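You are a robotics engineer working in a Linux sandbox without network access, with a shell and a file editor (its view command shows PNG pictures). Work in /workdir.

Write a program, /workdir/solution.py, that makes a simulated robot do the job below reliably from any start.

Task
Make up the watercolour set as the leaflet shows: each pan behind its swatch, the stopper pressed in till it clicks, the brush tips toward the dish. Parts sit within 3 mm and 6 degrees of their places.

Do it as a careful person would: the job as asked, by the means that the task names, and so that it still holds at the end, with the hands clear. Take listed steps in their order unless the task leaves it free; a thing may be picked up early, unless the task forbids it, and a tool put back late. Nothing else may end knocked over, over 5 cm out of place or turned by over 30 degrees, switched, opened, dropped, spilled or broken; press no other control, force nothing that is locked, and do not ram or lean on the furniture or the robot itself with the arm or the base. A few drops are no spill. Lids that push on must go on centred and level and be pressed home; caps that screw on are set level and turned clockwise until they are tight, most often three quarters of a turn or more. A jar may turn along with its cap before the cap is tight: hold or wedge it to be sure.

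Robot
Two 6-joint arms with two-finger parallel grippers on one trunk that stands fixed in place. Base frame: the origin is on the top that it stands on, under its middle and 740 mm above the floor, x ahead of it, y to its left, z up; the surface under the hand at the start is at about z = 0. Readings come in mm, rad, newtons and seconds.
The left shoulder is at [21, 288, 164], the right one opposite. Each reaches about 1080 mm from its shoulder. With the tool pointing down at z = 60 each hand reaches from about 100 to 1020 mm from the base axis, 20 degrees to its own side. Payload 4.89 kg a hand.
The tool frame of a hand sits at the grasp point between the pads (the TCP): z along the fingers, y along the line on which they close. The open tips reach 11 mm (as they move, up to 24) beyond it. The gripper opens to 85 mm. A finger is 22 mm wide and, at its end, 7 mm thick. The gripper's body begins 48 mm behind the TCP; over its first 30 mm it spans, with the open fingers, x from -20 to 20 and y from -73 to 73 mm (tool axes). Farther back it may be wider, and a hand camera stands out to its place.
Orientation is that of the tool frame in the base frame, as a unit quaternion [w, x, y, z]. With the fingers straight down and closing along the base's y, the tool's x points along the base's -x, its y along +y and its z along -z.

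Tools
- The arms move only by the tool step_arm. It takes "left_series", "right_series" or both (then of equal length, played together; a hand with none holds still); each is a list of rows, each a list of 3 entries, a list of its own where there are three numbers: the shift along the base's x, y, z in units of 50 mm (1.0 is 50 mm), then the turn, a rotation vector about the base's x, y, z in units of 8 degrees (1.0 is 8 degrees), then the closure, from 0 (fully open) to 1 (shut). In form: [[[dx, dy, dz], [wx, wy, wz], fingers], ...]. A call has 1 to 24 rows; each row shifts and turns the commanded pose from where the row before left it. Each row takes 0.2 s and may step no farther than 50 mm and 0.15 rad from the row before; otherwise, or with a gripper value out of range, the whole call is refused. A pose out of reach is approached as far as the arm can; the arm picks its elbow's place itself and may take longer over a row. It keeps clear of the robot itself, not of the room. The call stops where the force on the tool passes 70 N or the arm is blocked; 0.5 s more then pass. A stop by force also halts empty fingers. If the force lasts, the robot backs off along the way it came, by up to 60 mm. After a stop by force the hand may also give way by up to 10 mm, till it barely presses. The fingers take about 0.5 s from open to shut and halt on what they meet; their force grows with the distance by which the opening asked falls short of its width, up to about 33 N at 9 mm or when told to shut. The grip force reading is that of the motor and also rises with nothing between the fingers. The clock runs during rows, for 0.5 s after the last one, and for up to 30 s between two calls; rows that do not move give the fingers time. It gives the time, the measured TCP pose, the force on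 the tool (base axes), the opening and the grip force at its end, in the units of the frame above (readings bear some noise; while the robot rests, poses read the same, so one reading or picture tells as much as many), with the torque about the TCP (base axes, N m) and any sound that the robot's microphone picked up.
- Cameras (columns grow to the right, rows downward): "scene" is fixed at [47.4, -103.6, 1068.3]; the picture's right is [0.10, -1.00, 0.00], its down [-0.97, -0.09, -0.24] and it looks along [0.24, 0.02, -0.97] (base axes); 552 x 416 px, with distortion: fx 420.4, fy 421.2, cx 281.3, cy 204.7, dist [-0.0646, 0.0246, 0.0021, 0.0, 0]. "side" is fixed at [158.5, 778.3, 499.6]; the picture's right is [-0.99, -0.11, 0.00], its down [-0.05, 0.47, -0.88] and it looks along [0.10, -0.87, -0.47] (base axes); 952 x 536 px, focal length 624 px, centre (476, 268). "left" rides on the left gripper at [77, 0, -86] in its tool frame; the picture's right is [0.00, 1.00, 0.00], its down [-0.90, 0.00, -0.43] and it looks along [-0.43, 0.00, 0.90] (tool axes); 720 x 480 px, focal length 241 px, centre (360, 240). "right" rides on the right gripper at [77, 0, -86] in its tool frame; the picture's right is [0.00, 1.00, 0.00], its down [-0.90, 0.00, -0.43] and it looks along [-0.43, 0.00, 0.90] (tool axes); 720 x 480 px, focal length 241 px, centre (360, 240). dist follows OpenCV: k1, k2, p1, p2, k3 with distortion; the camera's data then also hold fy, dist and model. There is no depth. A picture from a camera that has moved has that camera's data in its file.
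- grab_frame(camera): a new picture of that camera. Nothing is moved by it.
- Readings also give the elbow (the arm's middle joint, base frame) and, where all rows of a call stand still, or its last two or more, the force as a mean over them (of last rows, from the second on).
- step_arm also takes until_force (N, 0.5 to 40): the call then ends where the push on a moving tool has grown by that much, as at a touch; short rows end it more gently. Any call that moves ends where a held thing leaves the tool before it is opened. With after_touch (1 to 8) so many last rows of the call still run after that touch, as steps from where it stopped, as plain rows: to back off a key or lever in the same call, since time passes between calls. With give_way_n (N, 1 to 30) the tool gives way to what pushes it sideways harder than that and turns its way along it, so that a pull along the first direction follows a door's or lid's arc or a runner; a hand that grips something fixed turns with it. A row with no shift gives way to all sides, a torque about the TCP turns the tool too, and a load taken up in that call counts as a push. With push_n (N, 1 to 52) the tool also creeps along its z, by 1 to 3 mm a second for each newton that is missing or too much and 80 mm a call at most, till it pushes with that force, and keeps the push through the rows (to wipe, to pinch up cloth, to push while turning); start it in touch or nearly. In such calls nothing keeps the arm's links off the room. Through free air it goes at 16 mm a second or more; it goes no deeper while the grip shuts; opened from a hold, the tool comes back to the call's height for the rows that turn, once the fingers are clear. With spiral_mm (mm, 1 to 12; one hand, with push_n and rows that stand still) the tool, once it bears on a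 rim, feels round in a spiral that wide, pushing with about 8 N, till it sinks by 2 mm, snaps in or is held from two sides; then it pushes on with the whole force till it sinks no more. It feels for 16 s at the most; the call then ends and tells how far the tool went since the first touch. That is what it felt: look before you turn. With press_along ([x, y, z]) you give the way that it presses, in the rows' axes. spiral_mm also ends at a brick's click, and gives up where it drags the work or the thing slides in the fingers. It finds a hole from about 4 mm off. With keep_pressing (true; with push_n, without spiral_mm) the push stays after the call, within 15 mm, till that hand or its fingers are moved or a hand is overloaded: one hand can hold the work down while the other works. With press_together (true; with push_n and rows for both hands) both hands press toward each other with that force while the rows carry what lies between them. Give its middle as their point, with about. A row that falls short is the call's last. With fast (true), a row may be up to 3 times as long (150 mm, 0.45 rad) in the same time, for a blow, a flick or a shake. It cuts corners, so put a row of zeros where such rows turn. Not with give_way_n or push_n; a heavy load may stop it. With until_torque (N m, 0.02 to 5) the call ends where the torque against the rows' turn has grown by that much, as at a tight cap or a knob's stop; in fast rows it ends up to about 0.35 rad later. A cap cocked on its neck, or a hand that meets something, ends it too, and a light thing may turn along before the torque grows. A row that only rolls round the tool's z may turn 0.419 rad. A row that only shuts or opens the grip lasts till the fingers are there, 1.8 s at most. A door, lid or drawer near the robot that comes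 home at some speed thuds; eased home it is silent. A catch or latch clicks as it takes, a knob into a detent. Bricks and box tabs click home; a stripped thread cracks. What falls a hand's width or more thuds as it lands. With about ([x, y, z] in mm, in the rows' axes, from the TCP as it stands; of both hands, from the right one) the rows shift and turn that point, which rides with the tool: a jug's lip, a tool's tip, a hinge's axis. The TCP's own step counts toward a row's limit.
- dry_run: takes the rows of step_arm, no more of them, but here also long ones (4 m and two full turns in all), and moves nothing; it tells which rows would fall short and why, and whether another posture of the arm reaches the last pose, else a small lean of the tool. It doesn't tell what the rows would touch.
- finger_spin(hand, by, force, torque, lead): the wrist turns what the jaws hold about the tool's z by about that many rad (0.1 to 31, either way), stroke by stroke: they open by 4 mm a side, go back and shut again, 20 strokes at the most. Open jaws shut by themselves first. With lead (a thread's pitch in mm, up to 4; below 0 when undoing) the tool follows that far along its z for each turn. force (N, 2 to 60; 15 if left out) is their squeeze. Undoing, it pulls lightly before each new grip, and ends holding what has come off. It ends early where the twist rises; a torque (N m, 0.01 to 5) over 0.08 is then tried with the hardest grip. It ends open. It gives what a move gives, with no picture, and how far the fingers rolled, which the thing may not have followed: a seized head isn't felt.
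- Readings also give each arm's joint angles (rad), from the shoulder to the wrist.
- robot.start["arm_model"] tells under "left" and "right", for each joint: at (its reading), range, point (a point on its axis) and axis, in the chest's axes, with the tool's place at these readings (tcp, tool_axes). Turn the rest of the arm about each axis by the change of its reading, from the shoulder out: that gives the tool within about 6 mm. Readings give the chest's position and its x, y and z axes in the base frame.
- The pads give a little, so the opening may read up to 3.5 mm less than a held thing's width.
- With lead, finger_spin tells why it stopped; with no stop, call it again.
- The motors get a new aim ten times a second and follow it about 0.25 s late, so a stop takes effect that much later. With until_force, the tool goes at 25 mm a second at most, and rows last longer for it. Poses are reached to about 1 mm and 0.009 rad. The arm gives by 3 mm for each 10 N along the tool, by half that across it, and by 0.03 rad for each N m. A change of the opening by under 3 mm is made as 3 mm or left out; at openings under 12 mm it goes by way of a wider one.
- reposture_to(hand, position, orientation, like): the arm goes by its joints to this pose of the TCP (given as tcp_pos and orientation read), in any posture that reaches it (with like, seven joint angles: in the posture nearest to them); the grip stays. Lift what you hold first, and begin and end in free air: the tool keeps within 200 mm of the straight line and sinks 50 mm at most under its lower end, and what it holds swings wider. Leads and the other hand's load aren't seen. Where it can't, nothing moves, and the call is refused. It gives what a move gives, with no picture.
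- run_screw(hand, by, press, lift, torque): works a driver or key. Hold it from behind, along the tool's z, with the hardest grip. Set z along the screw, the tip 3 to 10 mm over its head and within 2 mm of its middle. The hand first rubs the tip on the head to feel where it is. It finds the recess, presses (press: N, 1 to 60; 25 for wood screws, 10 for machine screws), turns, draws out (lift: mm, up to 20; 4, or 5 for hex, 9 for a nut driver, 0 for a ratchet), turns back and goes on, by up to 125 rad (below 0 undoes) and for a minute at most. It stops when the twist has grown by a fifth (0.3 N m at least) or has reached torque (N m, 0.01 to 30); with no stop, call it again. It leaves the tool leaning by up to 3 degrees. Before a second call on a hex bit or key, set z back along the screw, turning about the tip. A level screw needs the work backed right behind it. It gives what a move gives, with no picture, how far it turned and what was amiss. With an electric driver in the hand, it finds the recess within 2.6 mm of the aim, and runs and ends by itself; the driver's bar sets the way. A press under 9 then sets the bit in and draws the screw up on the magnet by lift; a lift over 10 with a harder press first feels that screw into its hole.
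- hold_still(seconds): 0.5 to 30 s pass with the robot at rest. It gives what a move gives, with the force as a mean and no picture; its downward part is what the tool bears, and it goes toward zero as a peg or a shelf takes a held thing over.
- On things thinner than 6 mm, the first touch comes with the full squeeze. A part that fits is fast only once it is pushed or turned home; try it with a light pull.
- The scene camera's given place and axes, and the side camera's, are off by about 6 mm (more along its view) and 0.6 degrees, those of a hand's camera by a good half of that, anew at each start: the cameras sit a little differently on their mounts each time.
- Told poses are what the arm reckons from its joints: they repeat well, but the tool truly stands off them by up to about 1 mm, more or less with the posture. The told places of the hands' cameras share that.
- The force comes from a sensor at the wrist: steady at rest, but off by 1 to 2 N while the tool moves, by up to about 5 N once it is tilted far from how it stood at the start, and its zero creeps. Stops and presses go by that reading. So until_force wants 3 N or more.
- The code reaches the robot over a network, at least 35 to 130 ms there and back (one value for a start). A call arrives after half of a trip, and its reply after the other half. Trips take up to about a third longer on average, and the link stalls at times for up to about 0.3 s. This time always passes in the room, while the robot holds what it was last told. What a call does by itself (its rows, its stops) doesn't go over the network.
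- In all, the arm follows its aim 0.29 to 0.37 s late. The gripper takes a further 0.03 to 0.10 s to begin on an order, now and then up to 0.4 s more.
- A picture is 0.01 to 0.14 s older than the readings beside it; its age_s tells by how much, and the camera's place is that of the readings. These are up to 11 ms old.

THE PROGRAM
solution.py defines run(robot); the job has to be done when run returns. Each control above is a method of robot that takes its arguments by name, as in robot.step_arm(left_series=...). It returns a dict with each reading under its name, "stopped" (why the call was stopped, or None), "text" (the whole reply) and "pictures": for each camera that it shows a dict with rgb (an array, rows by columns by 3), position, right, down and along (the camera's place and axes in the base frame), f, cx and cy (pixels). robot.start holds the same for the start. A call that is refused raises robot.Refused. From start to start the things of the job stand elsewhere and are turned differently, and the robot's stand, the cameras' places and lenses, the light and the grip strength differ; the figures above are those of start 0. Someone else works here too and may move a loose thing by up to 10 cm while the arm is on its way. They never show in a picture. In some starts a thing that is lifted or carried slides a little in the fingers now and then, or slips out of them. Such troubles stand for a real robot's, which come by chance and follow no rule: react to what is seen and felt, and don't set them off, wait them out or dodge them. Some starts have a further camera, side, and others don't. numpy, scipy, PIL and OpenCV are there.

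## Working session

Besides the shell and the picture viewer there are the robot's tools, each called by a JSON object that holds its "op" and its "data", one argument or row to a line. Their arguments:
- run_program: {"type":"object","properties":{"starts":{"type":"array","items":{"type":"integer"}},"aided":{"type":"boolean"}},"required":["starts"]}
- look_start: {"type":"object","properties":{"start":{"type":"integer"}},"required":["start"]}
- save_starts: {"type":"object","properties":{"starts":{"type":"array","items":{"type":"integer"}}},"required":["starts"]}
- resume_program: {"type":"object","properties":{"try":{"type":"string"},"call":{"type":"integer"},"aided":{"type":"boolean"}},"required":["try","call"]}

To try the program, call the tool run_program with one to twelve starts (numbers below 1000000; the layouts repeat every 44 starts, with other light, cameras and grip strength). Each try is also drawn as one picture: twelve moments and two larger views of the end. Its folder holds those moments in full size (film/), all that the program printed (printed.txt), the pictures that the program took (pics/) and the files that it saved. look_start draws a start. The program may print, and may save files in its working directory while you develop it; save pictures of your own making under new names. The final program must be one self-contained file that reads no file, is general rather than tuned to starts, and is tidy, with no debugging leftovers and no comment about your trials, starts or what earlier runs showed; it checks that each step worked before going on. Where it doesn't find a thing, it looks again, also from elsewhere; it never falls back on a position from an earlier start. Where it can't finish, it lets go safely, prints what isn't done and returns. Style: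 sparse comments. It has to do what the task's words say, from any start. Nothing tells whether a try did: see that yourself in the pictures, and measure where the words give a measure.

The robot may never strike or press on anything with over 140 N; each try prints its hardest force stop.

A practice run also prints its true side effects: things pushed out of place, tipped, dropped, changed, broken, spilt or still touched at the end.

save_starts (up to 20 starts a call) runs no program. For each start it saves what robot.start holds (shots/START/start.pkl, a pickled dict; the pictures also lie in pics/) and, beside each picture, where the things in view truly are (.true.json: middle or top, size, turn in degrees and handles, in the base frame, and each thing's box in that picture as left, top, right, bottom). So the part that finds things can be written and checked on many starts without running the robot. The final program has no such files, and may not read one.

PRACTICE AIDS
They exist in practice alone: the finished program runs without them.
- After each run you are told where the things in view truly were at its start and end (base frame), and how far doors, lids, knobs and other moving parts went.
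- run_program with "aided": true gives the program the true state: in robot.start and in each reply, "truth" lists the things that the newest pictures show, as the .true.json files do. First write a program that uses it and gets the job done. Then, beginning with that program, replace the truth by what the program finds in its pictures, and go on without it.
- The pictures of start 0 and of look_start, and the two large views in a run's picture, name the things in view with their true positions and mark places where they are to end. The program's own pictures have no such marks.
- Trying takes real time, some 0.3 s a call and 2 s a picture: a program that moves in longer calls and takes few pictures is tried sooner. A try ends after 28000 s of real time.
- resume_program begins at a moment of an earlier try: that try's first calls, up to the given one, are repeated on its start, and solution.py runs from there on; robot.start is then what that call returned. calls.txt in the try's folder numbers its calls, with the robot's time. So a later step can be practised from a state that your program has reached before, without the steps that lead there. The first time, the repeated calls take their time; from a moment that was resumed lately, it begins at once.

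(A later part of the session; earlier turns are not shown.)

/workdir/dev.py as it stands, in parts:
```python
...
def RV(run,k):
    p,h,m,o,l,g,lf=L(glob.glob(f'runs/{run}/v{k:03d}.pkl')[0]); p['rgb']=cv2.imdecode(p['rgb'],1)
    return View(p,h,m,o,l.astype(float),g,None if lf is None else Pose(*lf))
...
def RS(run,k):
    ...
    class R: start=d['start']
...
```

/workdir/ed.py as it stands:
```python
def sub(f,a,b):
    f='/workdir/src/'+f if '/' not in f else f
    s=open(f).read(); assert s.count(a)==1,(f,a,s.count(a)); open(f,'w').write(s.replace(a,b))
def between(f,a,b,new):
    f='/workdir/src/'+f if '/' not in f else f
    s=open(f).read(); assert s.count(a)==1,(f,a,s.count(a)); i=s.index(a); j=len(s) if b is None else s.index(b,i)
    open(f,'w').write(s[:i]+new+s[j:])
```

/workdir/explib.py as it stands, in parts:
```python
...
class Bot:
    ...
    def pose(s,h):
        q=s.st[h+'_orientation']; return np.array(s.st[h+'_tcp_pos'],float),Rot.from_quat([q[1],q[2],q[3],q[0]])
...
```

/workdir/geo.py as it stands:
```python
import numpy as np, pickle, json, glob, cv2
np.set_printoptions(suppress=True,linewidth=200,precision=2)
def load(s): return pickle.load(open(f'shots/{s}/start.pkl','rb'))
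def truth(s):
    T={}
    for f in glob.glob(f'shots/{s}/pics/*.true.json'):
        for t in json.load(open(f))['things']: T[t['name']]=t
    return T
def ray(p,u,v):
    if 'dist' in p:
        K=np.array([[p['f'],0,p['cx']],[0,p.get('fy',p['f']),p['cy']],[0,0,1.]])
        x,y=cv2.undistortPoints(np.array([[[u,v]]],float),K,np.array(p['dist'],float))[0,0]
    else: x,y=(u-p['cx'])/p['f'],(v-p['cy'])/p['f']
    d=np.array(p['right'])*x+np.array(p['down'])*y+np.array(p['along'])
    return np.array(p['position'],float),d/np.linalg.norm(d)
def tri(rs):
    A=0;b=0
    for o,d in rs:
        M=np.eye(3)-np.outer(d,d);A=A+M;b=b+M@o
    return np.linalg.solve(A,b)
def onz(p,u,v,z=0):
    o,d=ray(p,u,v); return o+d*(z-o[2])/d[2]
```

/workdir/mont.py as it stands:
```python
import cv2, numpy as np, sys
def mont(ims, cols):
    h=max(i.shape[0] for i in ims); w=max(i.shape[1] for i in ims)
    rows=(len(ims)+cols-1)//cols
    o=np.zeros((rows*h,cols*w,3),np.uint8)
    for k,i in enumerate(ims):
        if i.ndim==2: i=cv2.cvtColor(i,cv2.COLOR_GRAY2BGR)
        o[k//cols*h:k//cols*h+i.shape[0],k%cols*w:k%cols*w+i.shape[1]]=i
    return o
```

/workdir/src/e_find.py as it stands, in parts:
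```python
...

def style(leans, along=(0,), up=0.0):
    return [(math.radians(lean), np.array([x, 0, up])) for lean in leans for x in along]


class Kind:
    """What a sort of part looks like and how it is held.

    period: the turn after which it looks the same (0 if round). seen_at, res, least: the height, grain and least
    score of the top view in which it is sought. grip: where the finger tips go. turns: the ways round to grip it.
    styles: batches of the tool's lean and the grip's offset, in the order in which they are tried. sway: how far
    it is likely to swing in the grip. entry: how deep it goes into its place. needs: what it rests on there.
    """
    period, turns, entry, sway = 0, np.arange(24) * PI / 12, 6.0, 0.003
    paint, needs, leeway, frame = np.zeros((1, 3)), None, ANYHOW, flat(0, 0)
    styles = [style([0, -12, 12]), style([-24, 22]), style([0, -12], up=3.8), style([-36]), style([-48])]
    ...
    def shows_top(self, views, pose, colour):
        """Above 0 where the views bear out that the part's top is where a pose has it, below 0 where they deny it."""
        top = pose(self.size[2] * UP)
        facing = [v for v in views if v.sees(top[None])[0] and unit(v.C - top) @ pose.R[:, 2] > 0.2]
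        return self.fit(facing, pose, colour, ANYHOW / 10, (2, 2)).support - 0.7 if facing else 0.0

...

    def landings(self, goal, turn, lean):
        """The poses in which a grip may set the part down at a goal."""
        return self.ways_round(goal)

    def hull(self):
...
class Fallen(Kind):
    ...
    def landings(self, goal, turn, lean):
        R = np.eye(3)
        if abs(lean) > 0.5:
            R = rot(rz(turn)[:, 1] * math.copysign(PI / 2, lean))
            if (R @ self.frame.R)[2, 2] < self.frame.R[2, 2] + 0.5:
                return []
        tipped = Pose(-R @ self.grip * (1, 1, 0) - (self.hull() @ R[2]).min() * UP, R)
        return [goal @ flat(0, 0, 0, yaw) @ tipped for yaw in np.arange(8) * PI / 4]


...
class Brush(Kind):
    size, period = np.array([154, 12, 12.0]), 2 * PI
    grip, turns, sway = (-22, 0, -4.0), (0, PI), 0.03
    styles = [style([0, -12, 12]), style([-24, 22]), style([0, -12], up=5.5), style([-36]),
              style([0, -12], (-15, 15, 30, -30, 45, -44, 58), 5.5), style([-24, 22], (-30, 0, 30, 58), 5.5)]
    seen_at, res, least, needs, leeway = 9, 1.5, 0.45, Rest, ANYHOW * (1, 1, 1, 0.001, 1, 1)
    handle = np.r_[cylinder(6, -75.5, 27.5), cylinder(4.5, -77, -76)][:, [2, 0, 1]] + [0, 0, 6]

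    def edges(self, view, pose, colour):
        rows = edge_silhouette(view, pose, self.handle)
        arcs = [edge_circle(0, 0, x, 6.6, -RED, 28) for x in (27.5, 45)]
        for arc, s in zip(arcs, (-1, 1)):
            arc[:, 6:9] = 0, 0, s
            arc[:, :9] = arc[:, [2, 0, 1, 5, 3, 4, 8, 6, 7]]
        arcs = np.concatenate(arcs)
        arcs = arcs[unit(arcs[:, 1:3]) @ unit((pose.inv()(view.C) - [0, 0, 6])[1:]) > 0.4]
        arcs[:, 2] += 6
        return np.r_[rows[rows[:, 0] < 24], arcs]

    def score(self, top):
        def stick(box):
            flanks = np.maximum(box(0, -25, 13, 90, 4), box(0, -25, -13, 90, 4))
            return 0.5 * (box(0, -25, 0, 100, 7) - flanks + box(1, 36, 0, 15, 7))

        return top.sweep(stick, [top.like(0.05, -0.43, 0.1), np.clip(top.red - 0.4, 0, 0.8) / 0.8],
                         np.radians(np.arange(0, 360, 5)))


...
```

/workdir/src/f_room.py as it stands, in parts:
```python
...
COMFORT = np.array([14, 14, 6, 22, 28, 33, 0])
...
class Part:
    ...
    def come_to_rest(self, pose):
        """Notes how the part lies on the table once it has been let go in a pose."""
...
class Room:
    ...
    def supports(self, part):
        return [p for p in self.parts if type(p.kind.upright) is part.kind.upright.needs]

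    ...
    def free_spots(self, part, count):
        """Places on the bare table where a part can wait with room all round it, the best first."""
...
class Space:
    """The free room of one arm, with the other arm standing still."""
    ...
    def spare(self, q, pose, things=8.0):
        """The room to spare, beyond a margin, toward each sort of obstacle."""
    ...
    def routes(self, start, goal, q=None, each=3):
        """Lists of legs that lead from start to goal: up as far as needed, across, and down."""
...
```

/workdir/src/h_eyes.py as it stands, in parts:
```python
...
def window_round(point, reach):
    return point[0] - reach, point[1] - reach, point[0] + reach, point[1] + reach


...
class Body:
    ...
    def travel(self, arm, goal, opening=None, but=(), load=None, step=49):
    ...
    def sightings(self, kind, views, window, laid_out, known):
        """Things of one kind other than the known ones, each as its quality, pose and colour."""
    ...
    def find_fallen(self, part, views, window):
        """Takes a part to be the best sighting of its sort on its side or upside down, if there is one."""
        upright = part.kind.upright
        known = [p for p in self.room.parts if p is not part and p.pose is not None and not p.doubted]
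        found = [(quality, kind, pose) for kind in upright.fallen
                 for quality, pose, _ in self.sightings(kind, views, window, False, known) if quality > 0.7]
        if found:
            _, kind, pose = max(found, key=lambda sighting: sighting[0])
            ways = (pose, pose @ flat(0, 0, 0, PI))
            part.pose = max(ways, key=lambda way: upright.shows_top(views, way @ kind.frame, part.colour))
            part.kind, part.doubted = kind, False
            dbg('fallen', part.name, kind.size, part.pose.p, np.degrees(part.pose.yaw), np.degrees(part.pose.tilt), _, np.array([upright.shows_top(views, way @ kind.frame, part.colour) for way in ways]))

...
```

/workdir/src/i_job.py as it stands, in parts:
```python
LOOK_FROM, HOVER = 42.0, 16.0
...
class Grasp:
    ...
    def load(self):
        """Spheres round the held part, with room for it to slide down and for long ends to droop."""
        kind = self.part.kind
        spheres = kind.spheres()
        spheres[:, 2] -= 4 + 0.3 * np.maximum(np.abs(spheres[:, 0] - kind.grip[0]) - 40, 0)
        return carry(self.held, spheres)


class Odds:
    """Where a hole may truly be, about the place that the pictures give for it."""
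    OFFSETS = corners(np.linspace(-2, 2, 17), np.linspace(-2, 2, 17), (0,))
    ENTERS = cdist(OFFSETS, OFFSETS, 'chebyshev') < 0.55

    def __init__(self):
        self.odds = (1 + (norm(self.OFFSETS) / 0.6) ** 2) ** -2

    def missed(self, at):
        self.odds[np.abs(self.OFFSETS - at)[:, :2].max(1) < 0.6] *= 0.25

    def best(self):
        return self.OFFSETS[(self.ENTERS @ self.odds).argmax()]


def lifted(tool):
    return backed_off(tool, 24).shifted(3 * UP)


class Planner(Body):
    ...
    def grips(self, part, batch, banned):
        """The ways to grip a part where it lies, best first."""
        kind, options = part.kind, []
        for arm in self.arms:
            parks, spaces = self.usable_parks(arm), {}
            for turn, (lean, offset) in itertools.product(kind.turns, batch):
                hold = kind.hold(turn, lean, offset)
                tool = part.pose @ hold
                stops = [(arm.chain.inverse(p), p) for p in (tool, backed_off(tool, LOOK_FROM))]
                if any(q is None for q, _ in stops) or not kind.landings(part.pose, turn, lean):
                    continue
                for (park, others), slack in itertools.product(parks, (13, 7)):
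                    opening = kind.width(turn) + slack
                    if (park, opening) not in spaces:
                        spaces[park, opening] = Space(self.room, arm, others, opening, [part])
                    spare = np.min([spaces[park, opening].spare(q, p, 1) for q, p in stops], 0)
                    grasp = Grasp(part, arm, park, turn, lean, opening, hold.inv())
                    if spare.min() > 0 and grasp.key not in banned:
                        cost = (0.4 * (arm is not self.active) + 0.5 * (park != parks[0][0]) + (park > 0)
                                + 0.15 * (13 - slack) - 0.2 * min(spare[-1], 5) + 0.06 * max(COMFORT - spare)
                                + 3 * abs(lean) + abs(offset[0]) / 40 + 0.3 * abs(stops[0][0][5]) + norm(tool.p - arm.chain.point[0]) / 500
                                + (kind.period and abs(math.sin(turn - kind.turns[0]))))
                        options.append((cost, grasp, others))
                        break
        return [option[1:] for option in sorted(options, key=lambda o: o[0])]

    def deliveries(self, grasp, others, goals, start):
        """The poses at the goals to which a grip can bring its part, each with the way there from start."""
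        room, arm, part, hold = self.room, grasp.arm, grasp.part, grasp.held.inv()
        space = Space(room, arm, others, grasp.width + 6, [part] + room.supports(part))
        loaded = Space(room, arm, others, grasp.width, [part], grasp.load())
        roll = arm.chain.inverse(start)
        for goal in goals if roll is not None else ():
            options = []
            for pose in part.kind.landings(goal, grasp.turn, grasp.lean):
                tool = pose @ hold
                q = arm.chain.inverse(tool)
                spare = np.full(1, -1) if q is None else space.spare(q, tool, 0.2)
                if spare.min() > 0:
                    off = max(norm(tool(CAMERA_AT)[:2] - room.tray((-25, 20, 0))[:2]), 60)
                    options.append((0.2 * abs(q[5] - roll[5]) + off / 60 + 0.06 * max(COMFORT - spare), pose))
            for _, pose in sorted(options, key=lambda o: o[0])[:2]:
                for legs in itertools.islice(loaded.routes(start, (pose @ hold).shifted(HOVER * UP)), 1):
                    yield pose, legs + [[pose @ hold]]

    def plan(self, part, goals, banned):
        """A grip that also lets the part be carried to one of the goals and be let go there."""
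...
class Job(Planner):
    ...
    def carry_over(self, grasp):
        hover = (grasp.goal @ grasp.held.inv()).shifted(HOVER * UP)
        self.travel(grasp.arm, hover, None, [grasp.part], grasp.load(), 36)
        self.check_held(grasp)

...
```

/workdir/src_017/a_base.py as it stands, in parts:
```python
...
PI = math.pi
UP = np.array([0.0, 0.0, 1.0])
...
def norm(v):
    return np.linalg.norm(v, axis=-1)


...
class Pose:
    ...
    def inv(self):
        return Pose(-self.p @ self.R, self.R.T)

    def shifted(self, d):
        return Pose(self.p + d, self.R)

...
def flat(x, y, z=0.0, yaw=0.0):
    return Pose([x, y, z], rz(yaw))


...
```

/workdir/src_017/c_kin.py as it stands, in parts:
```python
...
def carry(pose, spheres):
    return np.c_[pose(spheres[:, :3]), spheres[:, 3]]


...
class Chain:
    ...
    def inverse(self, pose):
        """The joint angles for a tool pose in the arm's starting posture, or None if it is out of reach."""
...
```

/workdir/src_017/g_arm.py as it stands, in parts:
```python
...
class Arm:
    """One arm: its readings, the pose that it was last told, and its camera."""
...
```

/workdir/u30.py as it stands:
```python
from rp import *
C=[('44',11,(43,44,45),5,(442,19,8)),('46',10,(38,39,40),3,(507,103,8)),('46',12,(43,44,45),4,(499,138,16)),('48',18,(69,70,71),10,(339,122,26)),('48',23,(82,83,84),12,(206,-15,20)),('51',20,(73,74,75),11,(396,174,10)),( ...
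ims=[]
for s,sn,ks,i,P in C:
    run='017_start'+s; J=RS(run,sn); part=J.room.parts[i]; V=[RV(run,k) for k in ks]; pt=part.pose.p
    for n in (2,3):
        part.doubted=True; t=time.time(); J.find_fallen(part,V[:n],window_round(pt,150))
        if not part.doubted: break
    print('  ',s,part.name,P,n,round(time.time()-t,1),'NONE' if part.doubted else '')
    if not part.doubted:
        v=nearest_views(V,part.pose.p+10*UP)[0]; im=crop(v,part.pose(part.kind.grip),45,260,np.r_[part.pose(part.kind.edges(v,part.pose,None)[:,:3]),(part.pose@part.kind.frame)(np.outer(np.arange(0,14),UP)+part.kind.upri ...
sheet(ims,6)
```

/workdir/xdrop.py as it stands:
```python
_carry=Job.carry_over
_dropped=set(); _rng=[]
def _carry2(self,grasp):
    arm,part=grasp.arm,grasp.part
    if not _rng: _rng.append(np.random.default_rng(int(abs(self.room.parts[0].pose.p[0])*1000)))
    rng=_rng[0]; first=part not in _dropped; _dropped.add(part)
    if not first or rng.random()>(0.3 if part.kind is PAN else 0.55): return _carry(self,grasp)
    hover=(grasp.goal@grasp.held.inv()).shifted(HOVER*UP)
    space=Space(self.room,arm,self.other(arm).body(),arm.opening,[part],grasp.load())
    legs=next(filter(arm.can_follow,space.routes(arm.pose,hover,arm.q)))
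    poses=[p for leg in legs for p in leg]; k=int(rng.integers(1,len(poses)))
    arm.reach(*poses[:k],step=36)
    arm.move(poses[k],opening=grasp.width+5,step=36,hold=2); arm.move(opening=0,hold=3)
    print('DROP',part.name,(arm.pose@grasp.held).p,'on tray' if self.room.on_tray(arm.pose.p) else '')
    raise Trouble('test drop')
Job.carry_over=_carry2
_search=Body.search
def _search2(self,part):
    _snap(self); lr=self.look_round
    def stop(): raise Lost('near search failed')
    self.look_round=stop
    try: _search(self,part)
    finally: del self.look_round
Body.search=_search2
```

```bash
cd /workdir && cat > u34.py <<'E'
from rp import *
import dev
C=[('44',11,(43,44,45),5),('46',10,(38,39,40),3),('46',12,(43,44,45),4),('48',18,(69,70,71),10),('48',23,(82,83,84),12),('51',20,(73,74,75),11),('51',26,(90,91,92),14),('51',28,(95,96,97),15),('53',12,(50,51,52),7),('53',18,(72,73,74),12),('55',10,(46,47,48),7)]
Arm.can_follow=lambda s,l:True
dev.dbg=lambda *a:None
for s,sn,ks,i in C:
    run='017_start'+s; J=RS(run,sn); part=J.room.parts[i]; V=[RV(run,k) for k in ks]; pt=part.pose.p
    part.doubted=True; J.find_fallen(part,V[:2],window_round(pt,150)); J.use=lambda a,p=0:None
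    for a in J.arms: a.pose=a.parks[0]; a.q=a.chain.inverse(a.pose); a.parked=0
    print(s,part.name,part.kind.size,part.pose.p.round(),'leaflet',J.room.leaflet.p.round())
    for k in range(6):
        t=time.time(); g=J.plan(part,J.room.free_spots(part,3),set())
        if g is None: print('     NONE',round(time.time()-t,1)); break
        part.come_to_rest(g.goal)
        print('    ',g.key,g.park,g.opening,'->',part.kind.size,part.pose.p.round(),round(np.degrees(part.pose.yaw)),'up' if not part.fallen else '',round(time.time()-t,1),'s')
        J.active=g.arm
        if not part.fallen: break
E
python u34.py
```

```text
44 blue pan [20. 31. 15.] [441.  19.   0.] leaflet [455.  17.   0.]
     ('left', 0, 34) 0 44.0 -> [15. 31. 20.] [320. 300.   0.] 90  0.3 s
     ('left', 180, 34) 0 44.0 -> [20. 31. 15.] [320. 300.   0.] 90 up 0.2 s
46 pink pan [20. 31. 15.] [506. 102.  -0.] leaflet [533.  52.   0.]
     ('left', -90, 34) 0 33.0 -> [15. 20. 31.] [200.  60.   0.] 180  0.3 s
     ('left', 180, 34) 0 33.0 -> [20. 31. 15.] [200.  60.   0.] -90 up 0.2 s
46 purple pan [15. 20. 31.] [498. 137.  -0.] leaflet [533.  52.   0.]
     ('left', 0, 0) 0 33.0 -> [15. 20. 31.] [200.  60.   0.] 180  0.3 s
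     ('left', 180, 34) 0 33.0 -> [20. 31. 15.] [200.  60.   0.] -90 up 0.2 s
48 grey pan [20. 31. 15.] [338. 123.  18.] leaflet [538.  50.   0.]
     ('left', 0, 34) 0 44.0 -> [15. 31. 20.] [200. -40.   0.] 180  0.2 s
     ('left', 180, 0) 0 44.0 -> [15. 31. 20.] [200. -40.   0.] 45  0.2 s
     ('left', 180, 34) 0 44.0 -> [20. 31. 15.] [200. -40.   0.] 180 up 0.2 s
48 pot [42. 40. 40.] [204.  -8.   0.] leaflet [538.  50.   0.]
     ('left', 0, 0) 0 53.0 -> [42. 40. 40.] [180.  -0.   0.] -180  0.2 s
     ('left', 0, 0) 0 53.0 -> [42. 40. 40.] [180.  -0.   0.] -180  0.2 s
     ('left', 0, 0) 0 53.0 -> [42. 40. 40.] [180.  -0.   0.] -180  0.2 s
     ('left', 0, 0) 0 53.0 -> [42. 40. 40.] [180.  -0.   0.] -180  0.2 s
     ('left', 0, 0) 0 53.0 -> [42. 40. 40.] [180.  -0.   0.] -180  0.2 s
     ('left', 0, 0) 0 53.0 -> [42. 40. 40.] [180.  -0.   0.] -180  0.3 s
51 black pan [15. 31. 20.] [395. 175.   0.] leaflet [541.  32.   0.]
     ('left', 180, 34) 0 44.0 -> [20. 31. 15.] [200.   0.   0.] 180 up 0.1 s
51 stopper [40. 40. 20.] [ 401. -169.    0.] leaflet [541.  32.   0.]
     ('right', 15, 34) 0 53.0 -> [20. 40. 40.] [180.   0.   0.] -165  0.9 s
     ('right', 0, 0) 0 53.0 -> [20. 40. 40.] [180.   0.   0.] 180  0.3 s
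     ('right', 0, 0) 0 53.0 -> [20. 40. 40.] [180.   0.   0.] 180  0.2 s
     ('right', 0, 0) 0 53.0 -> [20. 40. 40.] [180.   0.   0.] 180  0.2 s
     ('right', 0, 0) 0 53.0 -> [20. 40. 40.] [180.   0.   0.] 180  0.2 s
     ('right', 0, 0) 0 53.0 -> [20. 40. 40.] [180.   0.   0.] 180  0.2 s
51 left rest [24. 62. 14.] [340.  80.  25.] leaflet [541.  32.   0.]
     ('left', 180, 34) 0 75.0 -> [14. 62. 24.] [180.   0.   0.] 180 up 0.1 s
53 green pan [20. 31. 15.] [406. 124.  -0.] leaflet [516.  42.   0.]
     ('left', 180, 34) 0 44.0 -> [15. 31. 20.] [200. -40.   0.] -180  0.2 s
     ('left', 180, 0) 0 44.0 -> [15. 31. 20.] [200. -40.   0.] 0  0.2 s
     ('left', 180, 34) 0 44.0 -> [20. 31. 15.] [200. -40.   0.] -180 up 0.2 s
53 pot [42. 40. 40.] [ 312. -397.    0.] leaflet [516.  42.   0.]
     ('right', 0, -12) 0 53.0 -> [42. 40. 40.] [180. -40.   0.] -180  0.2 s
     ('right', 0, 0) 0 53.0 -> [42. 40. 40.] [180. -40.   0.] -180  0.3 s
     ('right', 0, 0) 0 53.0 -> [42. 40. 40.] [180. -40.   0.] -180  0.3 s
     ('right', 0, 0) 0 53.0 -> [42. 40. 40.] [180. -40.   0.] -180  0.2 s
     ('right', 0, 0) 0 53.0 -> [42. 40. 40.] [180. -40.   0.] -180  0.3 s
     ('right', 0, 0) 0 53.0 -> [42. 40. 40.] [180. -40.   0.] -180  0.3 s
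55 green pan [20. 31. 15.] [316.  74.  17.] leaflet [441.  77.   0.]
     ('left', 90, 34) 0 33.0 -> [15. 20. 31.] [320. 200.   0.] 90  0.2 s
     ('left', 180, 34) 0 33.0 -> [20. 31. 15.] [320. 200.   0.] -180 up 0.2 s
```

```bash
cd /workdir && cat > u35.py <<'E'
from rp import *
import dev
Arm.can_follow=lambda s,l:True
dev.dbg=lambda *a:None
run='017_start53'; J=RS(run,18); part=J.room.parts[12]; V=[RV(run,k) for k in (72,73)]
part.doubted=True; J.find_fallen(part,V,window_round(part.pose.p,150)); J.use=lambda a,p=0:None
for a in J.arms: a.pose=a.parks[0]; a.q=a.chain.inverse(a.pose); a.parked=0
print([s.p for s in J.room.free_spots(part,3)],J.room.tray.p)
for yaw in range(0,360,45):
  part.pose=flat(180,-40,0,np.radians(yaw))
  G=J.grips(part,part.kind.styles[0],set())
  print(yaw,[(g.key,len(list(J.deliveries(g,o,J.room.free_spots(part,3),lifted(part.pose@g.held.inv()))))) for g,o in G])
g,o=G[0]
for pose in part.kind.landings(flat(180,-40),g.turn,g.lean):
    tool=pose@g.held.inv(); q=g.arm.chain.inverse(tool)
    sp=Space(J.room,g.arm,o,g.width+6,[part])
    print(tool.p,tool.R[:,2],None if q is None else sp.spare(q,tool,0.2))
E
python u35.py
```

```text
[array([180., -40.,   0.]), array([180.,  40.,   0.]), array([360., 160.,   0.])] [354.27 -48.58   0.  ]
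0 [(('left', 180, 34), 6), (('right', 180, 34), 6), (('left', 0, -50), 6), (('right', 0, -50), 6), (('left', 0, -56), 6), (('left', 180, 40), 6), (('right', 0, -56), 6), (('right', 180, 40), 6)]
45 [(('left', 180, 34), 6), (('right', 0, -50), 6), (('left', 0, -50), 6), (('left', 180, 40), 6), (('right', 0, -56), 6), (('left', 0, -56), 6)]
90 [(('left', 180, 34), 6), (('left', 180, 40), 6), (('right', 180, 34), 6), (('right', 180, 40), 6), (('right', 0, -50), 6), (('right', 0, -56), 6)]
135 [(('left', 180, 34), 6), (('left', 180, 40), 6), (('right', 180, 34), 6), (('right', 180, 40), 6)]
180 []
225 [(('right', 180, 34), 6), (('left', 180, 34), 6), (('left', 180, 40), 6), (('left', 0, -50), 6), (('left', 0, -56), 6)]
270 [(('left', 180, 34), 6), (('left', 0, -56), 6), (('left', 0, -50), 6)]
315 [(('right', 180, 34), 6), (('left', 180, 34), 6), (('left', 0, -50), 6), (('left', 0, -56), 6), (('right', 0, -50), 6), (('right', 180, 40), 6), (('right', 0, -56), 6)]
[166.53 -40.    30.08] [ 0.83 -0.   -0.56] [138.02 542.62 310.78 -32.7  195.42 125.05   9.56]
[170.48 -49.52  30.08] [ 0.59  0.59 -0.56] [138.02 455.61 294.99  28.94 209.99 -11.46   9.56]
[180.   -53.47  30.08] [ 0.    0.83 -0.56] None
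[189.52 -49.52  30.08] [-0.59  0.59 -0.56] [138.02 349.53 174.66 101.04 266.29 109.12   9.56]
[193.47 -40.    30.08] [-0.83  0.   -0.56] [138.02 269.9  127.47 108.78 241.68 238.64   9.56]
[189.52 -30.48  30.08] [-0.59 -0.59 -0.56] [138.02 285.91 169.68  92.5  186.91 265.76   9.56]
[180.   -26.53  30.08] [-0.   -0.83 -0.56] [138.02 404.74 271.83  46.95  26.48 292.63   9.56]
[170.48 -30.48  30.08] [ 0.59 -0.59 -0.56] [138.02 525.46 298.28 -10.91  40.15 257.58   9.56]
```

```bash
cd /workdir && python - <<'E'
from ed import *
sub('e_find.py','''        return [goal @ flat(0, 0, 0, yaw) @ tipped for yaw in np.arange(8) * PI / 4]
''','''        poses = [goal @ flat(0, 0, 0, yaw) @ tipped for yaw in np.arange(8) * PI / 4]
        return [pose for pose in poses if (pose @ self.frame).R[0, 2] > -0.3]
''')
sub('e_find.py','''    def landings(self, goal, turn, lean):
        R = np.eye(3)
''','''    def landings(self, goal, turn, lean):
        """A steep lean is for tipping the part toward upright. Its top never lands facing the robot's trunk."""
        R = np.eye(3)
''')
E
python u34.py
cat > u36.py <<'E'
from rp import *
import dev
Arm.can_follow=lambda s,l:True
for s,sn,i in [('44',36,17),('46',36,17),('53',29,17),('55',30,18)]:
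    J=RS('017_start'+s,sn); part=J.room.parts[i]; J.use=lambda a,p=0:None
    print(s,part.name,part.pose.p,np.degrees(part.pose.tilt),'in tray',J.room.tray.inv()(part.pose.p),np.degrees((J.room.tray.inv()@part.pose).yaw))
    for goals in ([J.room.tray@part.place],J.room.free_spots(part,3)):
        t=time.time(); g=J.plan(part,goals,set())
        print('   ',len(goals),None if g is None else (g.key,g.held.inv().p,g.opening),round(time.time()-t,1))
E
python u36.py
```

```text
44 blue pan [20. 31. 15.] [441.  19.   0.] leaflet [455.  17.   0.]
     ('left', 0, 34) 0 44.0 -> [15. 31. 20.] [320. 300.   0.] 90  0.2 s
     ('left', 180, 34) 0 44.0 -> [20. 31. 15.] [320. 300.   0.] 90 up 0.2 s
46 pink pan [20. 31. 15.] [506. 102.  -0.] leaflet [533.  52.   0.]
     ('left', -90, 34) 0 33.0 -> [15. 20. 31.] [ 360. -220.    0.] -90  0.2 s
     ('right', 180, 34) 0 33.0 -> [20. 31. 15.] [200.  60.   0.] -90 up 0.2 s
46 purple pan [15. 20. 31.] [498. 137.  -0.] leaflet [533.  52.   0.]
     ('left', 0, 0) 0 33.0 -> [15. 20. 31.] [200.  60.   0.] 90  0.2 s
     ('right', 180, 34) 0 33.0 -> [20. 31. 15.] [200.  60.   0.] -90 up 0.1 s
48 grey pan [20. 31. 15.] [338. 123.  18.] leaflet [538.  50.   0.]
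     ('left', 0, 34) 0 44.0 -> [15. 31. 20.] [200. -40.   0.] 90  0.2 s
     ('left', 180, 34) 0 44.0 -> [20. 31. 15.] [200. -40.   0.] 180 up 0.1 s
48 pot [42. 40. 40.] [204.  -8.   0.] leaflet [538.  50.   0.]
     ('left', 0, 0) 0 53.0 -> [42. 40. 40.] [180.   0.   0.] -90  0.2 s
     ('left', 180, 34) 0 53.0 -> [40. 40. 42.] [180.  -0.   0.] -180 up 0.1 s
51 black pan [15. 31. 20.] [395. 175.   0.] leaflet [541.  32.   0.]
     ('left', 180, 34) 0 44.0 -> [20. 31. 15.] [200.   0.   0.] 180 up 0.1 s
51 stopper [40. 40. 20.] [ 401. -169.    0.] leaflet [541.  32.   0.]
     ('right', 15, 34) 0 53.0 -> [20. 40. 40.] [360. 200.   0.] 105  0.8 s
     ('right', 180, 34) 0 53.0 -> [40. 40. 20.] [180.   0.   0.] 180 up 0.2 s
51 left rest [24. 62. 14.] [340.  80.  25.] leaflet [541.  32.   0.]
     ('left', 180, 34) 0 75.0 -> [14. 62. 24.] [180.   0.   0.] 180 up 0.1 s
53 green pan [20. 31. 15.] [406. 124.  -0.] leaflet [516.  42.   0.]
     ('left', 180, 34) 0 44.0 -> [15. 31. 20.] [200. -40.   0.] -90  0.2 s
     ('left', 180, 34) 0 44.0 -> [20. 31. 15.] [200. -40.   0.] -180 up 0.2 s
53 pot [42. 40. 40.] [ 312. -397.    0.] leaflet [516.  42.   0.]
     ('right', 0, -12) 0 53.0 -> [42. 40. 40.] [180. -40.   0.] 90  0.2 s
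     ('left', 180, 34) 0 53.0 -> [40. 40. 42.] [180. -40.   0.] -180 up 0.1 s
55 green pan [20. 31. 15.] [316.  74.  17.] leaflet [441.  77.   0.]
     ('left', 90, 34) 0 33.0 -> [15. 20. 31.] [320. 200.   0.] 90  0.2 s
     ('left', 180, 34) 0 33.0 -> [20. 31. 15.] [320. 200.   0.] -180 up 0.2 s
44 back brush [ 323.39 -128.38   20.52] 2.0481045510376537 in tray [78.23 17.9  20.52] -20.712643409431347
    1 (('right', 180, 0), array([36.  ,  0.  , 25.74]), np.float64(25.0)) 0.5
    3 None 0.7
46 back brush [316.18  15.52  27.29] 9.470977269133154 in tray [-15.09 -38.56  27.29] -0.2184611376257826
    1 (('right', 180, 0), array([-37.  ,   0.  ,  25.74]), np.float64(25.0)) 0.4
    3 None 0.9
53 back brush [344.25 -47.39  18.  ] 8.340367879596334e-05 in tray [-2.29 -9.84 18.  ] -1.032879518145797
    1 None 0.6
    3 None 0.6
55 front brush [ 401.32 -157.69   12.28] 9.715003728792333 in tray [159.4   95.56  12.28] -11.744956147230932
    1 (('right', 180, 0), array([-7.  ,  0.  , 25.74]), np.float64(25.0)) 0.5
    3 None 0.8
```

```bash
cd /workdir && python t9.py 0 1 5 9 11 14 15 19 20 25 30 > /tmp/t9_before.txt; python - <<'E'
from ed import *
between('e_find.py','def style(','\n\nclass Kind','''def style(leans, along=0.0, up=0.0):
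    return [(math.radians(lean), np.array([along, 0, up])) for lean in leans]
''')
between('e_find.py','''    styles = [style([0, -12, 12]), style([-24, 22]), style([0, -12], up=5.5), style([-36]),''','''    seen_at, res, least, needs, leeway''','''    styles = [style([0, -12, 12]), style([-24, 22]), style([0, -12], up=5.5), style([-36])]
    styles += [style([0, -12, 22, -24], along, 5.5) for along in (11, -11, 52, 30, -30, -46, 62)]
''')
sub('i_job.py','''                        cost = (0.4 * (arm is not self.active) + 0.5 * (park != parks[0][0]) + (park > 0)
                                + 0.15 * (13 - slack) - 0.2 * min(spare[-1], 5) + 0.06 * max(COMFORT - spare)
                                + 3 * abs(lean) + abs(offset[0]) / 40 + 0.3 * abs(stops[0][0][5]) + norm(tool.p - arm.chain.point[0]) / 500
''','''                        cost = (0.4 * (arm is not self.active) + 0.5 * (park != parks[0][0]) + (park > 0)
                                + 0.15 * (13 - slack) - 0.2 * min(spare[-1], 5) + 0.06 * max(COMFORT - spare)
                                + 3 * abs(lean) + 0.3 * abs(stops[0][0][5]) + norm(tool.p - arm.chain.point[0]) / 500
''')
sub('i_job.py','grasp.width + 6, [part] + room.supports(part))','grasp.width + 6, [part])')
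between('i_job.py','''        kind = self.part.kind
        spheres = kind.spheres()''','\n\nclass Odds','''        spheres = self.part.kind.spheres()
        spheres[:, 2] -= 4 + 0.3 * np.maximum(np.abs(spheres[:, 0] - self.held.inv().p[0]) - 40, 0)
        return carry(self.held, spheres)

    def over(self, goal):
        """Where the tool waits before it sets the part down in a pose."""
        tool = goal @ self.held.inv()
        spheres = carry(tool, self.load())
        return tool.shifted(max(HOVER, 3 - (spheres[:, 2] - spheres[:, 3]).min()) * UP)
''')
sub('i_job.py','loaded.routes(start, (pose @ hold).shifted(HOVER * UP))','loaded.routes(start, grasp.over(pose))')
sub('i_job.py','''        hover = (grasp.goal @ grasp.held.inv()).shifted(HOVER * UP)
        self.travel(grasp.arm, hover, None,''','''        self.travel(grasp.arm, grasp.over(grasp.goal), None,''')
E
python u36.py; python t9.py 0 1 5 9 11 14 15 19 20 25 30 > /tmp/t9_after.txt; diff <(sed 's/ ([0-9.]*s)//g; s/START \([0-9]*\) [0-9.]*/\1/' /tmp/t9_before.txt) <(sed 's/ ([0-9.]*s)//g; s/START \([0-9]*\) [0-9.]*/\1/' /tmp/t9_after.txt); grep -c NONE /tmp/t9_after.txt
```

```text
44 back brush [ 323.39 -128.38   20.52] 2.0481045510376537 in tray [78.23 17.9  20.52] -20.712643409431347
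    1 None 0.9
    3 (('right', 0, -12), array([34.17,  0.  , 27.5 ]), np.float64(25.0)) 0.5
46 back brush [316.18  15.52  27.29] 9.470977269133154 in tray [-15.09 -38.56  27.29] -0.2184611376257826
    1 (('right', 180, 0), array([-33.  ,   0.  ,  25.74]), np.float64(25.0)) 0.4
    3 (('right', 180, 0), array([-33.  ,   0.  ,  25.74]), np.float64(25.0)) 0.4
53 back brush [344.25 -47.39  18.  ] 8.340367879596334e-05 in tray [-2.29 -9.84 18.  ] -1.032879518145797
    1 None 0.8
    3 None 0.8
55 front brush [ 401.32 -157.69   12.28] 9.715003728792333 in tray [159.4   95.56  12.28] -11.744956147230932
    1 (('right', 180, 0), array([-11.  ,  -0.  ,  25.74]), np.float64(25.0)) 0.3
    3 (('right', 180, 0), array([-11.  ,  -0.  ,  25.74]), np.float64(25.0)) 0.3
0
```

```bash
cd /workdir && python - <<'E'
from ed import *
sub('h_eyes.py','''                 for quality, pose, _ in self.sightings(kind, views, window, False, known) if quality > 0.7]
''','''                 for quality, pose, colour in self.sightings(kind, views, window, False, known)
                 if quality > 0.7 and upright.shows_top(views, pose, colour) <= 0]
''')
sub('/workdir/xdrop.py','hover=(grasp.goal@grasp.held.inv()).shifted(HOVER*UP)','hover=grasp.over(grasp.goal)')
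E
python u30.py | grep -v "^fallen"; python build.py xdbg.py xdrop.py && python -c "import solution"
```

```text
   44 blue pan (442, 19, 8) 2 1.0 
   46 pink pan (507, 103, 8) 2 0.9 
   46 purple pan (499, 138, 16) 2 1.0 
   48 grey pan (339, 122, 26) 2 0.9 
   48 pot (206, -15, 20) 2 0.8 
   51 black pan (396, 174, 10) 2 0.9 
   51 stopper (0, 0, 0) 2 0.7 
   51 left rest (339, 80, 31) 2 1.0 
   53 green pan (406, 123, 8) 2 1.3 
   53 pot (313, -397, 20) 2 0.9 
   55 green pan (314, 82, 26) 2 1.2 
   48 brown pan (0, 0, 0) 3 1.1 NONE
```

{"op": "run_program", "data": {
  "starts": [44,46,48,51,53,55]
}}

```text
start 44: the program ran to its end; ended at 1229 s after 906 calls; force stops 0; side effects: none; picture: runs/018_start44/film.png
truly, at the start (base frame, mm): yellow paint pan middle [303.0, 108.0, 8.0], turned -90.0 degrees; orange paint pan middle [125.0, 102.0, 8.0], turned -122.0 degrees; red paint pan middle [378.0, 218.0, 8.0], turned -89.0 degrees; pink paint pan middle [309.0, 328.0, 8.0], turned -88.0 degrees; purple paint pan middle [343.0, 125.0, 8.0], turned -180.0 degrees; blue paint pan middle [359.0, 334.0, 8.0], turned -121.0 degrees; teal paint pan middle [243.0, 168.0, 8.0], turned -89.0 degrees; green paint pan middle [371.0, 169.0, 8.0], turned -94.0 degrees; beige paint pan middle [178.0, 176.0, 8.0], turned -57.0 degrees; brown paint pan middle [246.0, 262.0, 8.0], turned -127.0 degrees; grey paint pan middle [110.0, 35.0, 8.0], turned -86.0 degrees; black paint pan middle [226.0, 114.0, 8.0], turned -68.0 degrees; mixing dish middle [236.0, -353.0, 9.0], turned -178.0 degrees; water pot middle [250.0, -463.0, 21.0], turned 8.0 degrees; brush rest middle [260.0, -232.0, 12.0], turned -28.0 degrees; small cane brush middle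 [393.0, -302.0, 24.0], turned -90.0 degrees
truly, at the end (base frame, mm): yellow paint pan middle [369.0, 58.0, 20.0], turned -90.0 degrees; orange paint pan middle [369.0, 31.0, 20.0], turned 90.0 degrees; red paint pan middle [369.0, 4.0, 20.0], turned 91.0 degrees; pink paint pan middle [369.0, -23.0, 20.0], turned -90.0 degrees; purple paint pan middle [369.0, -50.0, 20.0], turned 90.0 degrees; blue paint pan middle [369.0, -77.0, 20.0], turned 90.0 degrees; teal paint pan middle [317.0, 58.0, 20.0], turned 90.0 degrees; green paint pan middle [317.0, 31.0, 20.0], turned 90.0 degrees; beige paint pan middle [317.0, 4.0, 20.0], turned 90.0 degrees; brown paint pan middle [317.0, -23.0, 20.0], turned 90.0 degrees; grey paint pan middle [317.0, -50.0, 20.0], turned -91.0 degrees; black paint pan middle [317.0, -77.0, 20.0], turned -89.0 degrees; mixing dish middle [265.0, -139.0, 22.0], turned 149.0 degrees; water pot middle [352.0, -138.0, 33.0], turned 22.0 degrees; brush rest middle [252.0, 38.0, 24.0], turned -90.0 degrees; small cane brush middle [267.0, -15.0, 36.0], turned -90.0 degrees
                                                                                                                                                                                                                                                                                                                                                                                                                                                                                                                                                                                                                                                                                                                                                                                                                                                                                                                                                                                                                                                                                                                                                                                                                                                                                                                                 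                                                                                                                                                                                                                                                                                                                                                                                                                                                                                                                                                                                                                                                                                                                                                                                                                                                                                                                                                                                                                                                                                                                                                                                                                                                              
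end

start 46: the program ran to its end; ended at 693 s after 630 calls; force stops 0; side effects: none; picture: runs/018_start46/film.png
truly, at the start (base frame, mm): yellow paint pan middle [367.0, 169.0, 8.0], turned 144.0 degrees; orange paint pan middle [224.0, 261.0, 8.0], turned -84.0 degrees; red paint pan middle [454.0, 290.0, 8.0], turned -61.0 degrees; pink paint pan middle [359.0, 360.0, 8.0], turned 35.0 degrees; purple paint pan middle [447.0, 183.0, 8.0], turned -80.0 degrees; blue paint pan middle [275.0, 330.0, 8.0], turned -134.0 degrees; teal paint pan middle [388.0, 285.0, 8.0], turned -86.0 degrees; green paint pan middle [433.0, 236.0, 8.0], turned -97.0 degrees; beige paint pan middle [210.0, 166.0, 8.0], turned -129.0 degrees; brown paint pan middle [516.0, 353.0, 8.0], turned -112.0 degrees; grey paint pan middle [294.0, 210.0, 8.0], turned -64.0 degrees; black paint pan middle [323.0, 264.0, 8.0], turned -154.0 degrees; mixing dish middle [205.0, -269.0, 9.0], turned -87.0 degrees; water pot middle [187.0, -21.0, 21.0], turned -104.0 degrees; brush rest middle [160.0, -102.0, 12.0], turned -80.0 degrees; small cane brush middle [443.0, -252.0, 24.0], turned -90.0 degrees
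truly, at the end (base frame, mm): yellow paint pan middle [419.0, 109.0, 20.0], turned -90.0 degrees; orange paint pan middle [418.0, 82.0, 20.0], turned 90.0 degrees; red paint pan middle [418.0, 55.0, 20.0], turned 90.0 degrees; pink paint pan middle [418.0, 27.0, 20.0], turned -90.0 degrees; purple paint pan middle [419.0, 0.0, 20.0], turned -90.0 degrees; blue paint pan middle [419.0, -26.0, 20.0], turned -91.0 degrees; teal paint pan middle [367.0, 109.0, 20.0], turned 91.0 degrees; green paint pan middle [366.0, 82.0, 20.0], turned 90.0 degrees; beige paint pan middle [367.0, 54.0, 20.0], turned 90.0 degrees; brown paint pan middle [367.0, 27.0, 20.0], turned -90.0 degrees; grey paint pan middle [367.0, 1.0, 20.0], turned -90.0 degrees; black paint pan middle [367.0, -27.0, 20.0], turned 90.0 degrees; mixing dish middle [315.0, -87.0, 21.0], turned 94.0 degrees; water pot middle [404.0, -87.0, 33.0], turned -106.0 degrees; brush rest middle [301.0, 88.0, 24.0], turned 90.0 degrees; small cane brush middle [317.0, 35.0, 36.0], turned -90.0 degrees
                                                                                                                                                                                                                                                                                                                                                                                                                                                                                                                                                                                                                                                                                                                                                                                                                                                                                                                                                                                                                                                                                                                                                                                                                                                                                                                                                                                 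                                                                                                                                                                                                                                                                                                                                                                                                                                                                                                                                                                                                                                                                                                                                                                                                                                                                                                                                                                                                                                                                                                                                                                                                              
end

start 48: the program ran to its end; ended at 1080 s after 834 calls; force stops 0; side effects: none; picture: runs/018_start48/film.png
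truly, at the start (base frame, mm): yellow paint pan middle [352.0, 158.0, 8.0], turned -101.0 degrees; orange paint pan middle [185.0, 212.0, 8.0], turned -107.0 degrees; red paint pan middle [454.0, 285.0, 8.0], turned -108.0 degrees; pink paint pan middle [302.0, 238.0, 8.0], turned -112.0 degrees; purple paint pan middle [430.0, 190.0, 8.0], turned -91.0 degrees; blue paint pan middle [327.0, 371.0, 8.0], turned -59.0 degrees; teal paint pan middle [384.0, 289.0, 8.0], turned -90.0 degrees; green paint pan middle [487.0, 237.0, 8.0], turned -109.0 degrees; beige paint pan middle [233.0, 310.0, 8.0], turned -120.0 degrees; brown paint pan middle [393.0, 382.0, 8.0], turned -61.0 degrees; grey paint pan middle [274.0, 193.0, 8.0], turned -78.0 degrees; black paint pan middle [367.0, 219.0, 8.0], turned -104.0 degrees; mixing dish middle [210.0, -251.0, 9.0], turned -54.0 degrees; water pot middle [193.0, 41.0, 21.0], turned 160.0 degrees; brush rest middle [487.0, -128.0, 12.0], turned 25.0 degrees; small cane brush middle [443.0, -252.0, 24.0], turned -90.0 degrees
truly, at the end (base frame, mm): yellow paint pan middle [419.0, 108.0, 20.0], turned -90.0 degrees; orange paint pan middle [419.0, 81.0, 20.0], turned 90.0 degrees; red paint pan middle [419.0, 53.0, 20.0], turned -90.0 degrees; pink paint pan middle [419.0, 26.0, 20.0], turned -90.0 degrees; purple paint pan middle [419.0, 0.0, 20.0], turned 90.0 degrees; blue paint pan middle [419.0, -27.0, 20.0], turned -90.0 degrees; teal paint pan middle [367.0, 107.0, 20.0], turned 89.0 degrees; green paint pan middle [367.0, 81.0, 20.0], turned -90.0 degrees; beige paint pan middle [367.0, 54.0, 20.0], turned -90.0 degrees; brown paint pan middle [367.0, 27.0, 20.0], turned -90.0 degrees; grey paint pan middle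 [367.0, -1.0, 20.0], turned -90.0 degrees; black paint pan middle [367.0, -27.0, 20.0], turned 90.0 degrees; mixing dish middle [316.0, -88.0, 21.0], turned 154.0 degrees; water pot middle [403.0, -88.0, 33.0], turned 156.0 degrees; brush rest middle [302.0, 26.0, 24.0], turned -89.0 degrees; small cane brush middle [317.0, 34.0, 36.0], turned -90.0 degrees
                                                                                                                                                                                                                                                                                                                                                                                                                                                                                                                                                                                                                                                                                                                                                                                                                                                                                                                                                                                                                                                                                                                                                                                                                                                                                                                                                                                                                                                                                                                                                                                                                                                                                                                                                                                                                                                                                                                                                                                                                                                                                                                       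                                                                                                                                                                                                                                                                                                                                                                                                                                                                        
end

start 51: the program ran to its end; ended at 785 s after 673 calls; force stops 0; side effects: none; picture: runs/018_start51/film.png
truly, at the start (base frame, mm): yellow paint pan middle [339.0, 185.0, 8.0], turned -86.0 degrees; orange paint pan middle [208.0, 96.0, 8.0], turned -117.0 degrees; red paint pan middle [491.0, 280.0, 8.0], turned 66.0 degrees; pink paint pan middle [467.0, 225.0, 8.0], turned -81.0 degrees; purple paint pan middle [499.0, 166.0, 8.0], turned -65.0 degrees; blue paint pan middle [234.0, 245.0, 8.0], turned -67.0 degrees; teal paint pan middle [379.0, 283.0, 8.0], turned -114.0 degrees; green paint pan middle [403.0, 215.0, 8.0], turned 46.0 degrees; beige paint pan middle [296.0, 253.0, 8.0], turned -98.0 degrees; brown paint pan middle [318.0, 323.0, 8.0], turned -35.0 degrees; grey paint pan middle [267.0, 166.0, 8.0], turned -132.0 degrees; black paint pan middle [353.0, 231.0, 8.0], turned -97.0 degrees; mixing dish middle [175.0, -215.0, 9.0], turned 121.0 degrees; water pot middle [367.0, -215.0, 21.0], turned 155.0 degrees; brush rest middle [475.0, -54.0, 12.0], turned -2.0 degrees; small cane brush middle [443.0, -252.0, 24.0], turned -90.0 degrees
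truly, at the end (base frame, mm): yellow paint pan middle [419.0, 108.0, 20.0], turned 90.0 degrees; orange paint pan middle [419.0, 81.0, 20.0], turned 91.0 degrees; red paint pan middle [419.0, 54.0, 20.0], turned 89.0 degrees; pink paint pan middle [419.0, 27.0, 20.0], turned -90.0 degrees; purple paint pan middle [419.0, 0.0, 20.0], turned -90.0 degrees; blue paint pan middle [419.0, -27.0, 20.0], turned -90.0 degrees; teal paint pan middle [367.0, 108.0, 20.0], turned -90.0 degrees; green paint pan middle [367.0, 81.0, 20.0], turned 90.0 degrees; beige paint pan middle [367.0, 54.0, 20.0], turned -90.0 degrees; brown paint pan middle [367.0, 27.0, 20.0], turned -90.0 degrees; grey paint pan middle [367.0, 0.0, 20.0], turned 90.0 degrees; black paint pan middle [367.0, -27.0, 20.0], turned 90.0 degrees; mixing dish middle [315.0, -87.0, 21.0], turned -27.0 degrees; water pot middle [404.0, -87.0, 33.0], turned 97.0 degrees; brush rest middle [302.0, 26.0, 24.0], turned -90.0 degrees; small cane brush middle [318.0, 35.0, 36.0], turned -90.0 degrees
                                                                                                                                                                                                                                                                                                                                                                                                                                                                                                                                                                                                                                                                                                                                                                                                                                                                                                                                                                                                                                                                                                                                                                                                                                                                                                                                                                                 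                                                                                                                                                                                                                                                                                                                                                                                                                                                                                                                                                                                                                                                                                                                                                                                                                                                                                                                                                                                                                                                                                                                                                                                                              
end

start 53: the program ran to its end; ended at 1007 s after 824 calls; force stops 0; side effects: none; picture: runs/018_start53/film.png
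truly, at the start (base frame, mm): yellow paint pan middle [350.0, 137.0, 8.0], turned -97.0 degrees; orange paint pan middle [202.0, 164.0, 8.0], turned -88.0 degrees; red paint pan middle [418.0, 234.0, 8.0], turned -75.0 degrees; pink paint pan middle [348.0, 324.0, 8.0], turned -85.0 degrees; purple paint pan middle [433.0, 121.0, 8.0], turned 76.0 degrees; blue paint pan middle [230.0, 245.0, 8.0], turned -79.0 degrees; teal paint pan middle [347.0, 270.0, 8.0], turned -115.0 degrees; green paint pan middle [449.0, 172.0, 8.0], turned -128.0 degrees; beige paint pan middle [294.0, 254.0, 8.0], turned -86.0 degrees; brown paint pan middle [470.0, 305.0, 8.0], turned -90.0 degrees; grey paint pan middle [153.0, 59.0, 8.0], turned -94.0 degrees; black paint pan middle [299.0, 213.0, 8.0], turned -76.0 degrees; mixing dish middle [243.0, -327.0, 9.0], turned 175.0 degrees; water pot middle [189.0, -403.0, 21.0], turned 40.0 degrees; brush rest middle [196.0, -183.0, 12.0], turned 17.0 degrees; small cane brush middle [443.0, -302.0, 24.0], turned -90.0 degrees
truly, at the end (base frame, mm): yellow paint pan middle [419.0, 58.0, 20.0], turned -90.0 degrees; orange paint pan middle [419.0, 31.0, 20.0], turned 91.0 degrees; red paint pan middle [419.0, 4.0, 20.0], turned 90.0 degrees; pink paint pan middle [419.0, -22.0, 20.0], turned -90.0 degrees; purple paint pan middle [419.0, -50.0, 20.0], turned 90.0 degrees; blue paint pan middle [419.0, -77.0, 20.0], turned -89.0 degrees; teal paint pan middle [367.0, 58.0, 20.0], turned -90.0 degrees; green paint pan middle [367.0, 32.0, 20.0], turned 90.0 degrees; beige paint pan middle [367.0, 4.0, 20.0], turned 90.0 degrees; brown paint pan middle [367.0, -23.0, 20.0], turned -90.0 degrees; grey paint pan middle [367.0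, -49.0, 20.0], turned -90.0 degrees; black paint pan middle [367.0, -77.0, 20.0], turned -90.0 degrees; mixing dish middle [316.0, -138.0, 21.0], turned 142.0 degrees; water pot middle [403.0, -137.0, 33.0], turned 41.0 degrees; brush rest middle [302.0, 39.0, 24.0], turned 90.0 degrees; small cane brush middle [338.0, -45.0, 25.0], turned -92.0 degrees
                                                                                                                                                                                                                                                                                                                                                                                                                                                                                                                                                                                                                                                                                                                                                                                                                                                                                                                                                                                                                                                                                                                                                                                                                                                                                                                                                                                                                                                                                                                                                                                                                                                                                                                                                                                                                                                                                                                                                                                                                                                                                                                           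                                                                                                                                                                                                                                                                                                                                                                                                                                                                    
end

start 55: the program ran to its end; ended at 750 s after 610 calls; force stops 0; side effects: none; picture: runs/018_start55/film.png
truly, at the start (base frame, mm): yellow paint pan middle [186.0, 168.0, 8.0], turned -89.0 degrees; orange paint pan middle [128.0, 182.0, 8.0], turned -94.0 degrees; red paint pan middle [404.0, 290.0, 8.0], turned -99.0 degrees; pink paint pan middle [289.0, 330.0, 8.0], turned 172.0 degrees; purple paint pan middle [339.0, 161.0, 8.0], turned -71.0 degrees; blue paint pan middle [239.0, 328.0, 8.0], turned -88.0 degrees; teal paint pan middle [229.0, 246.0, 8.0], turned -88.0 degrees; green paint pan middle [378.0, 212.0, 8.0], turned 31.0 degrees; beige paint pan middle [136.0, 237.0, 8.0], turned -84.0 degrees; brown paint pan middle [356.0, 340.0, 8.0], turned -95.0 degrees; grey paint pan middle [161.0, 91.0, 8.0], turned -107.0 degrees; black paint pan middle [246.0, 177.0, 8.0], turned -67.0 degrees; mixing dish middle [151.0, -285.0, 9.0], turned -101.0 degrees; water pot middle [87.0, 31.0, 21.0], turned 87.0 degrees; brush rest middle [178.0, -398.0, 12.0], turned -8.0 degrees; small cane brush middle [393.0, -252.0, 24.0], turned -90.0 degrees
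truly, at the end (base frame, mm): yellow paint pan middle [369.0, 107.0, 20.0], turned 90.0 degrees; orange paint pan middle [369.0, 81.0, 20.0], turned 90.0 degrees; red paint pan middle [369.0, 53.0, 20.0], turned -90.0 degrees; pink paint pan middle [369.0, 26.0, 20.0], turned 90.0 degrees; purple paint pan middle [369.0, 0.0, 20.0], turned -90.0 degrees; blue paint pan middle [369.0, -27.0, 20.0], turned 90.0 degrees; teal paint pan middle [317.0, 108.0, 20.0], turned -90.0 degrees; green paint pan middle [317.0, 81.0, 20.0], turned 90.0 degrees; beige paint pan middle [317.0, 54.0, 20.0], turned -90.0 degrees; brown paint pan middle [317.0, 27.0, 20.0], turned -90.0 degrees; grey paint pan middle [317.0, 0.0, 20.0], turned -90.0 degrees; black paint pan middle [317.0, -27.0, 20.0], turned -90.0 degrees; mixing dish middle [265.0, -88.0, 21.0], turned -102.0 degrees; water pot middle [354.0, -88.0, 33.0], turned 12.0 degrees; brush rest middle [252.0, 88.0, 24.0], turned -90.0 degrees; small cane brush middle [266.0, 35.0, 36.0], turned -91.0 degrees
                                                                                                                                                                                                                                                                                                                                                                                                                                                                                                                                                                                                                                                                                                                                                                                                                                                                                                                                                                                                                                                                                                                                                                                                                                                                                                                                                                               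                                                                                                                                                                                                                                                                                                                                                                                                                                                                                                                                                                                                                                                                                                                                                                                                                                                                                                                                                                                                                                                                                                                                                                                                                
end
```

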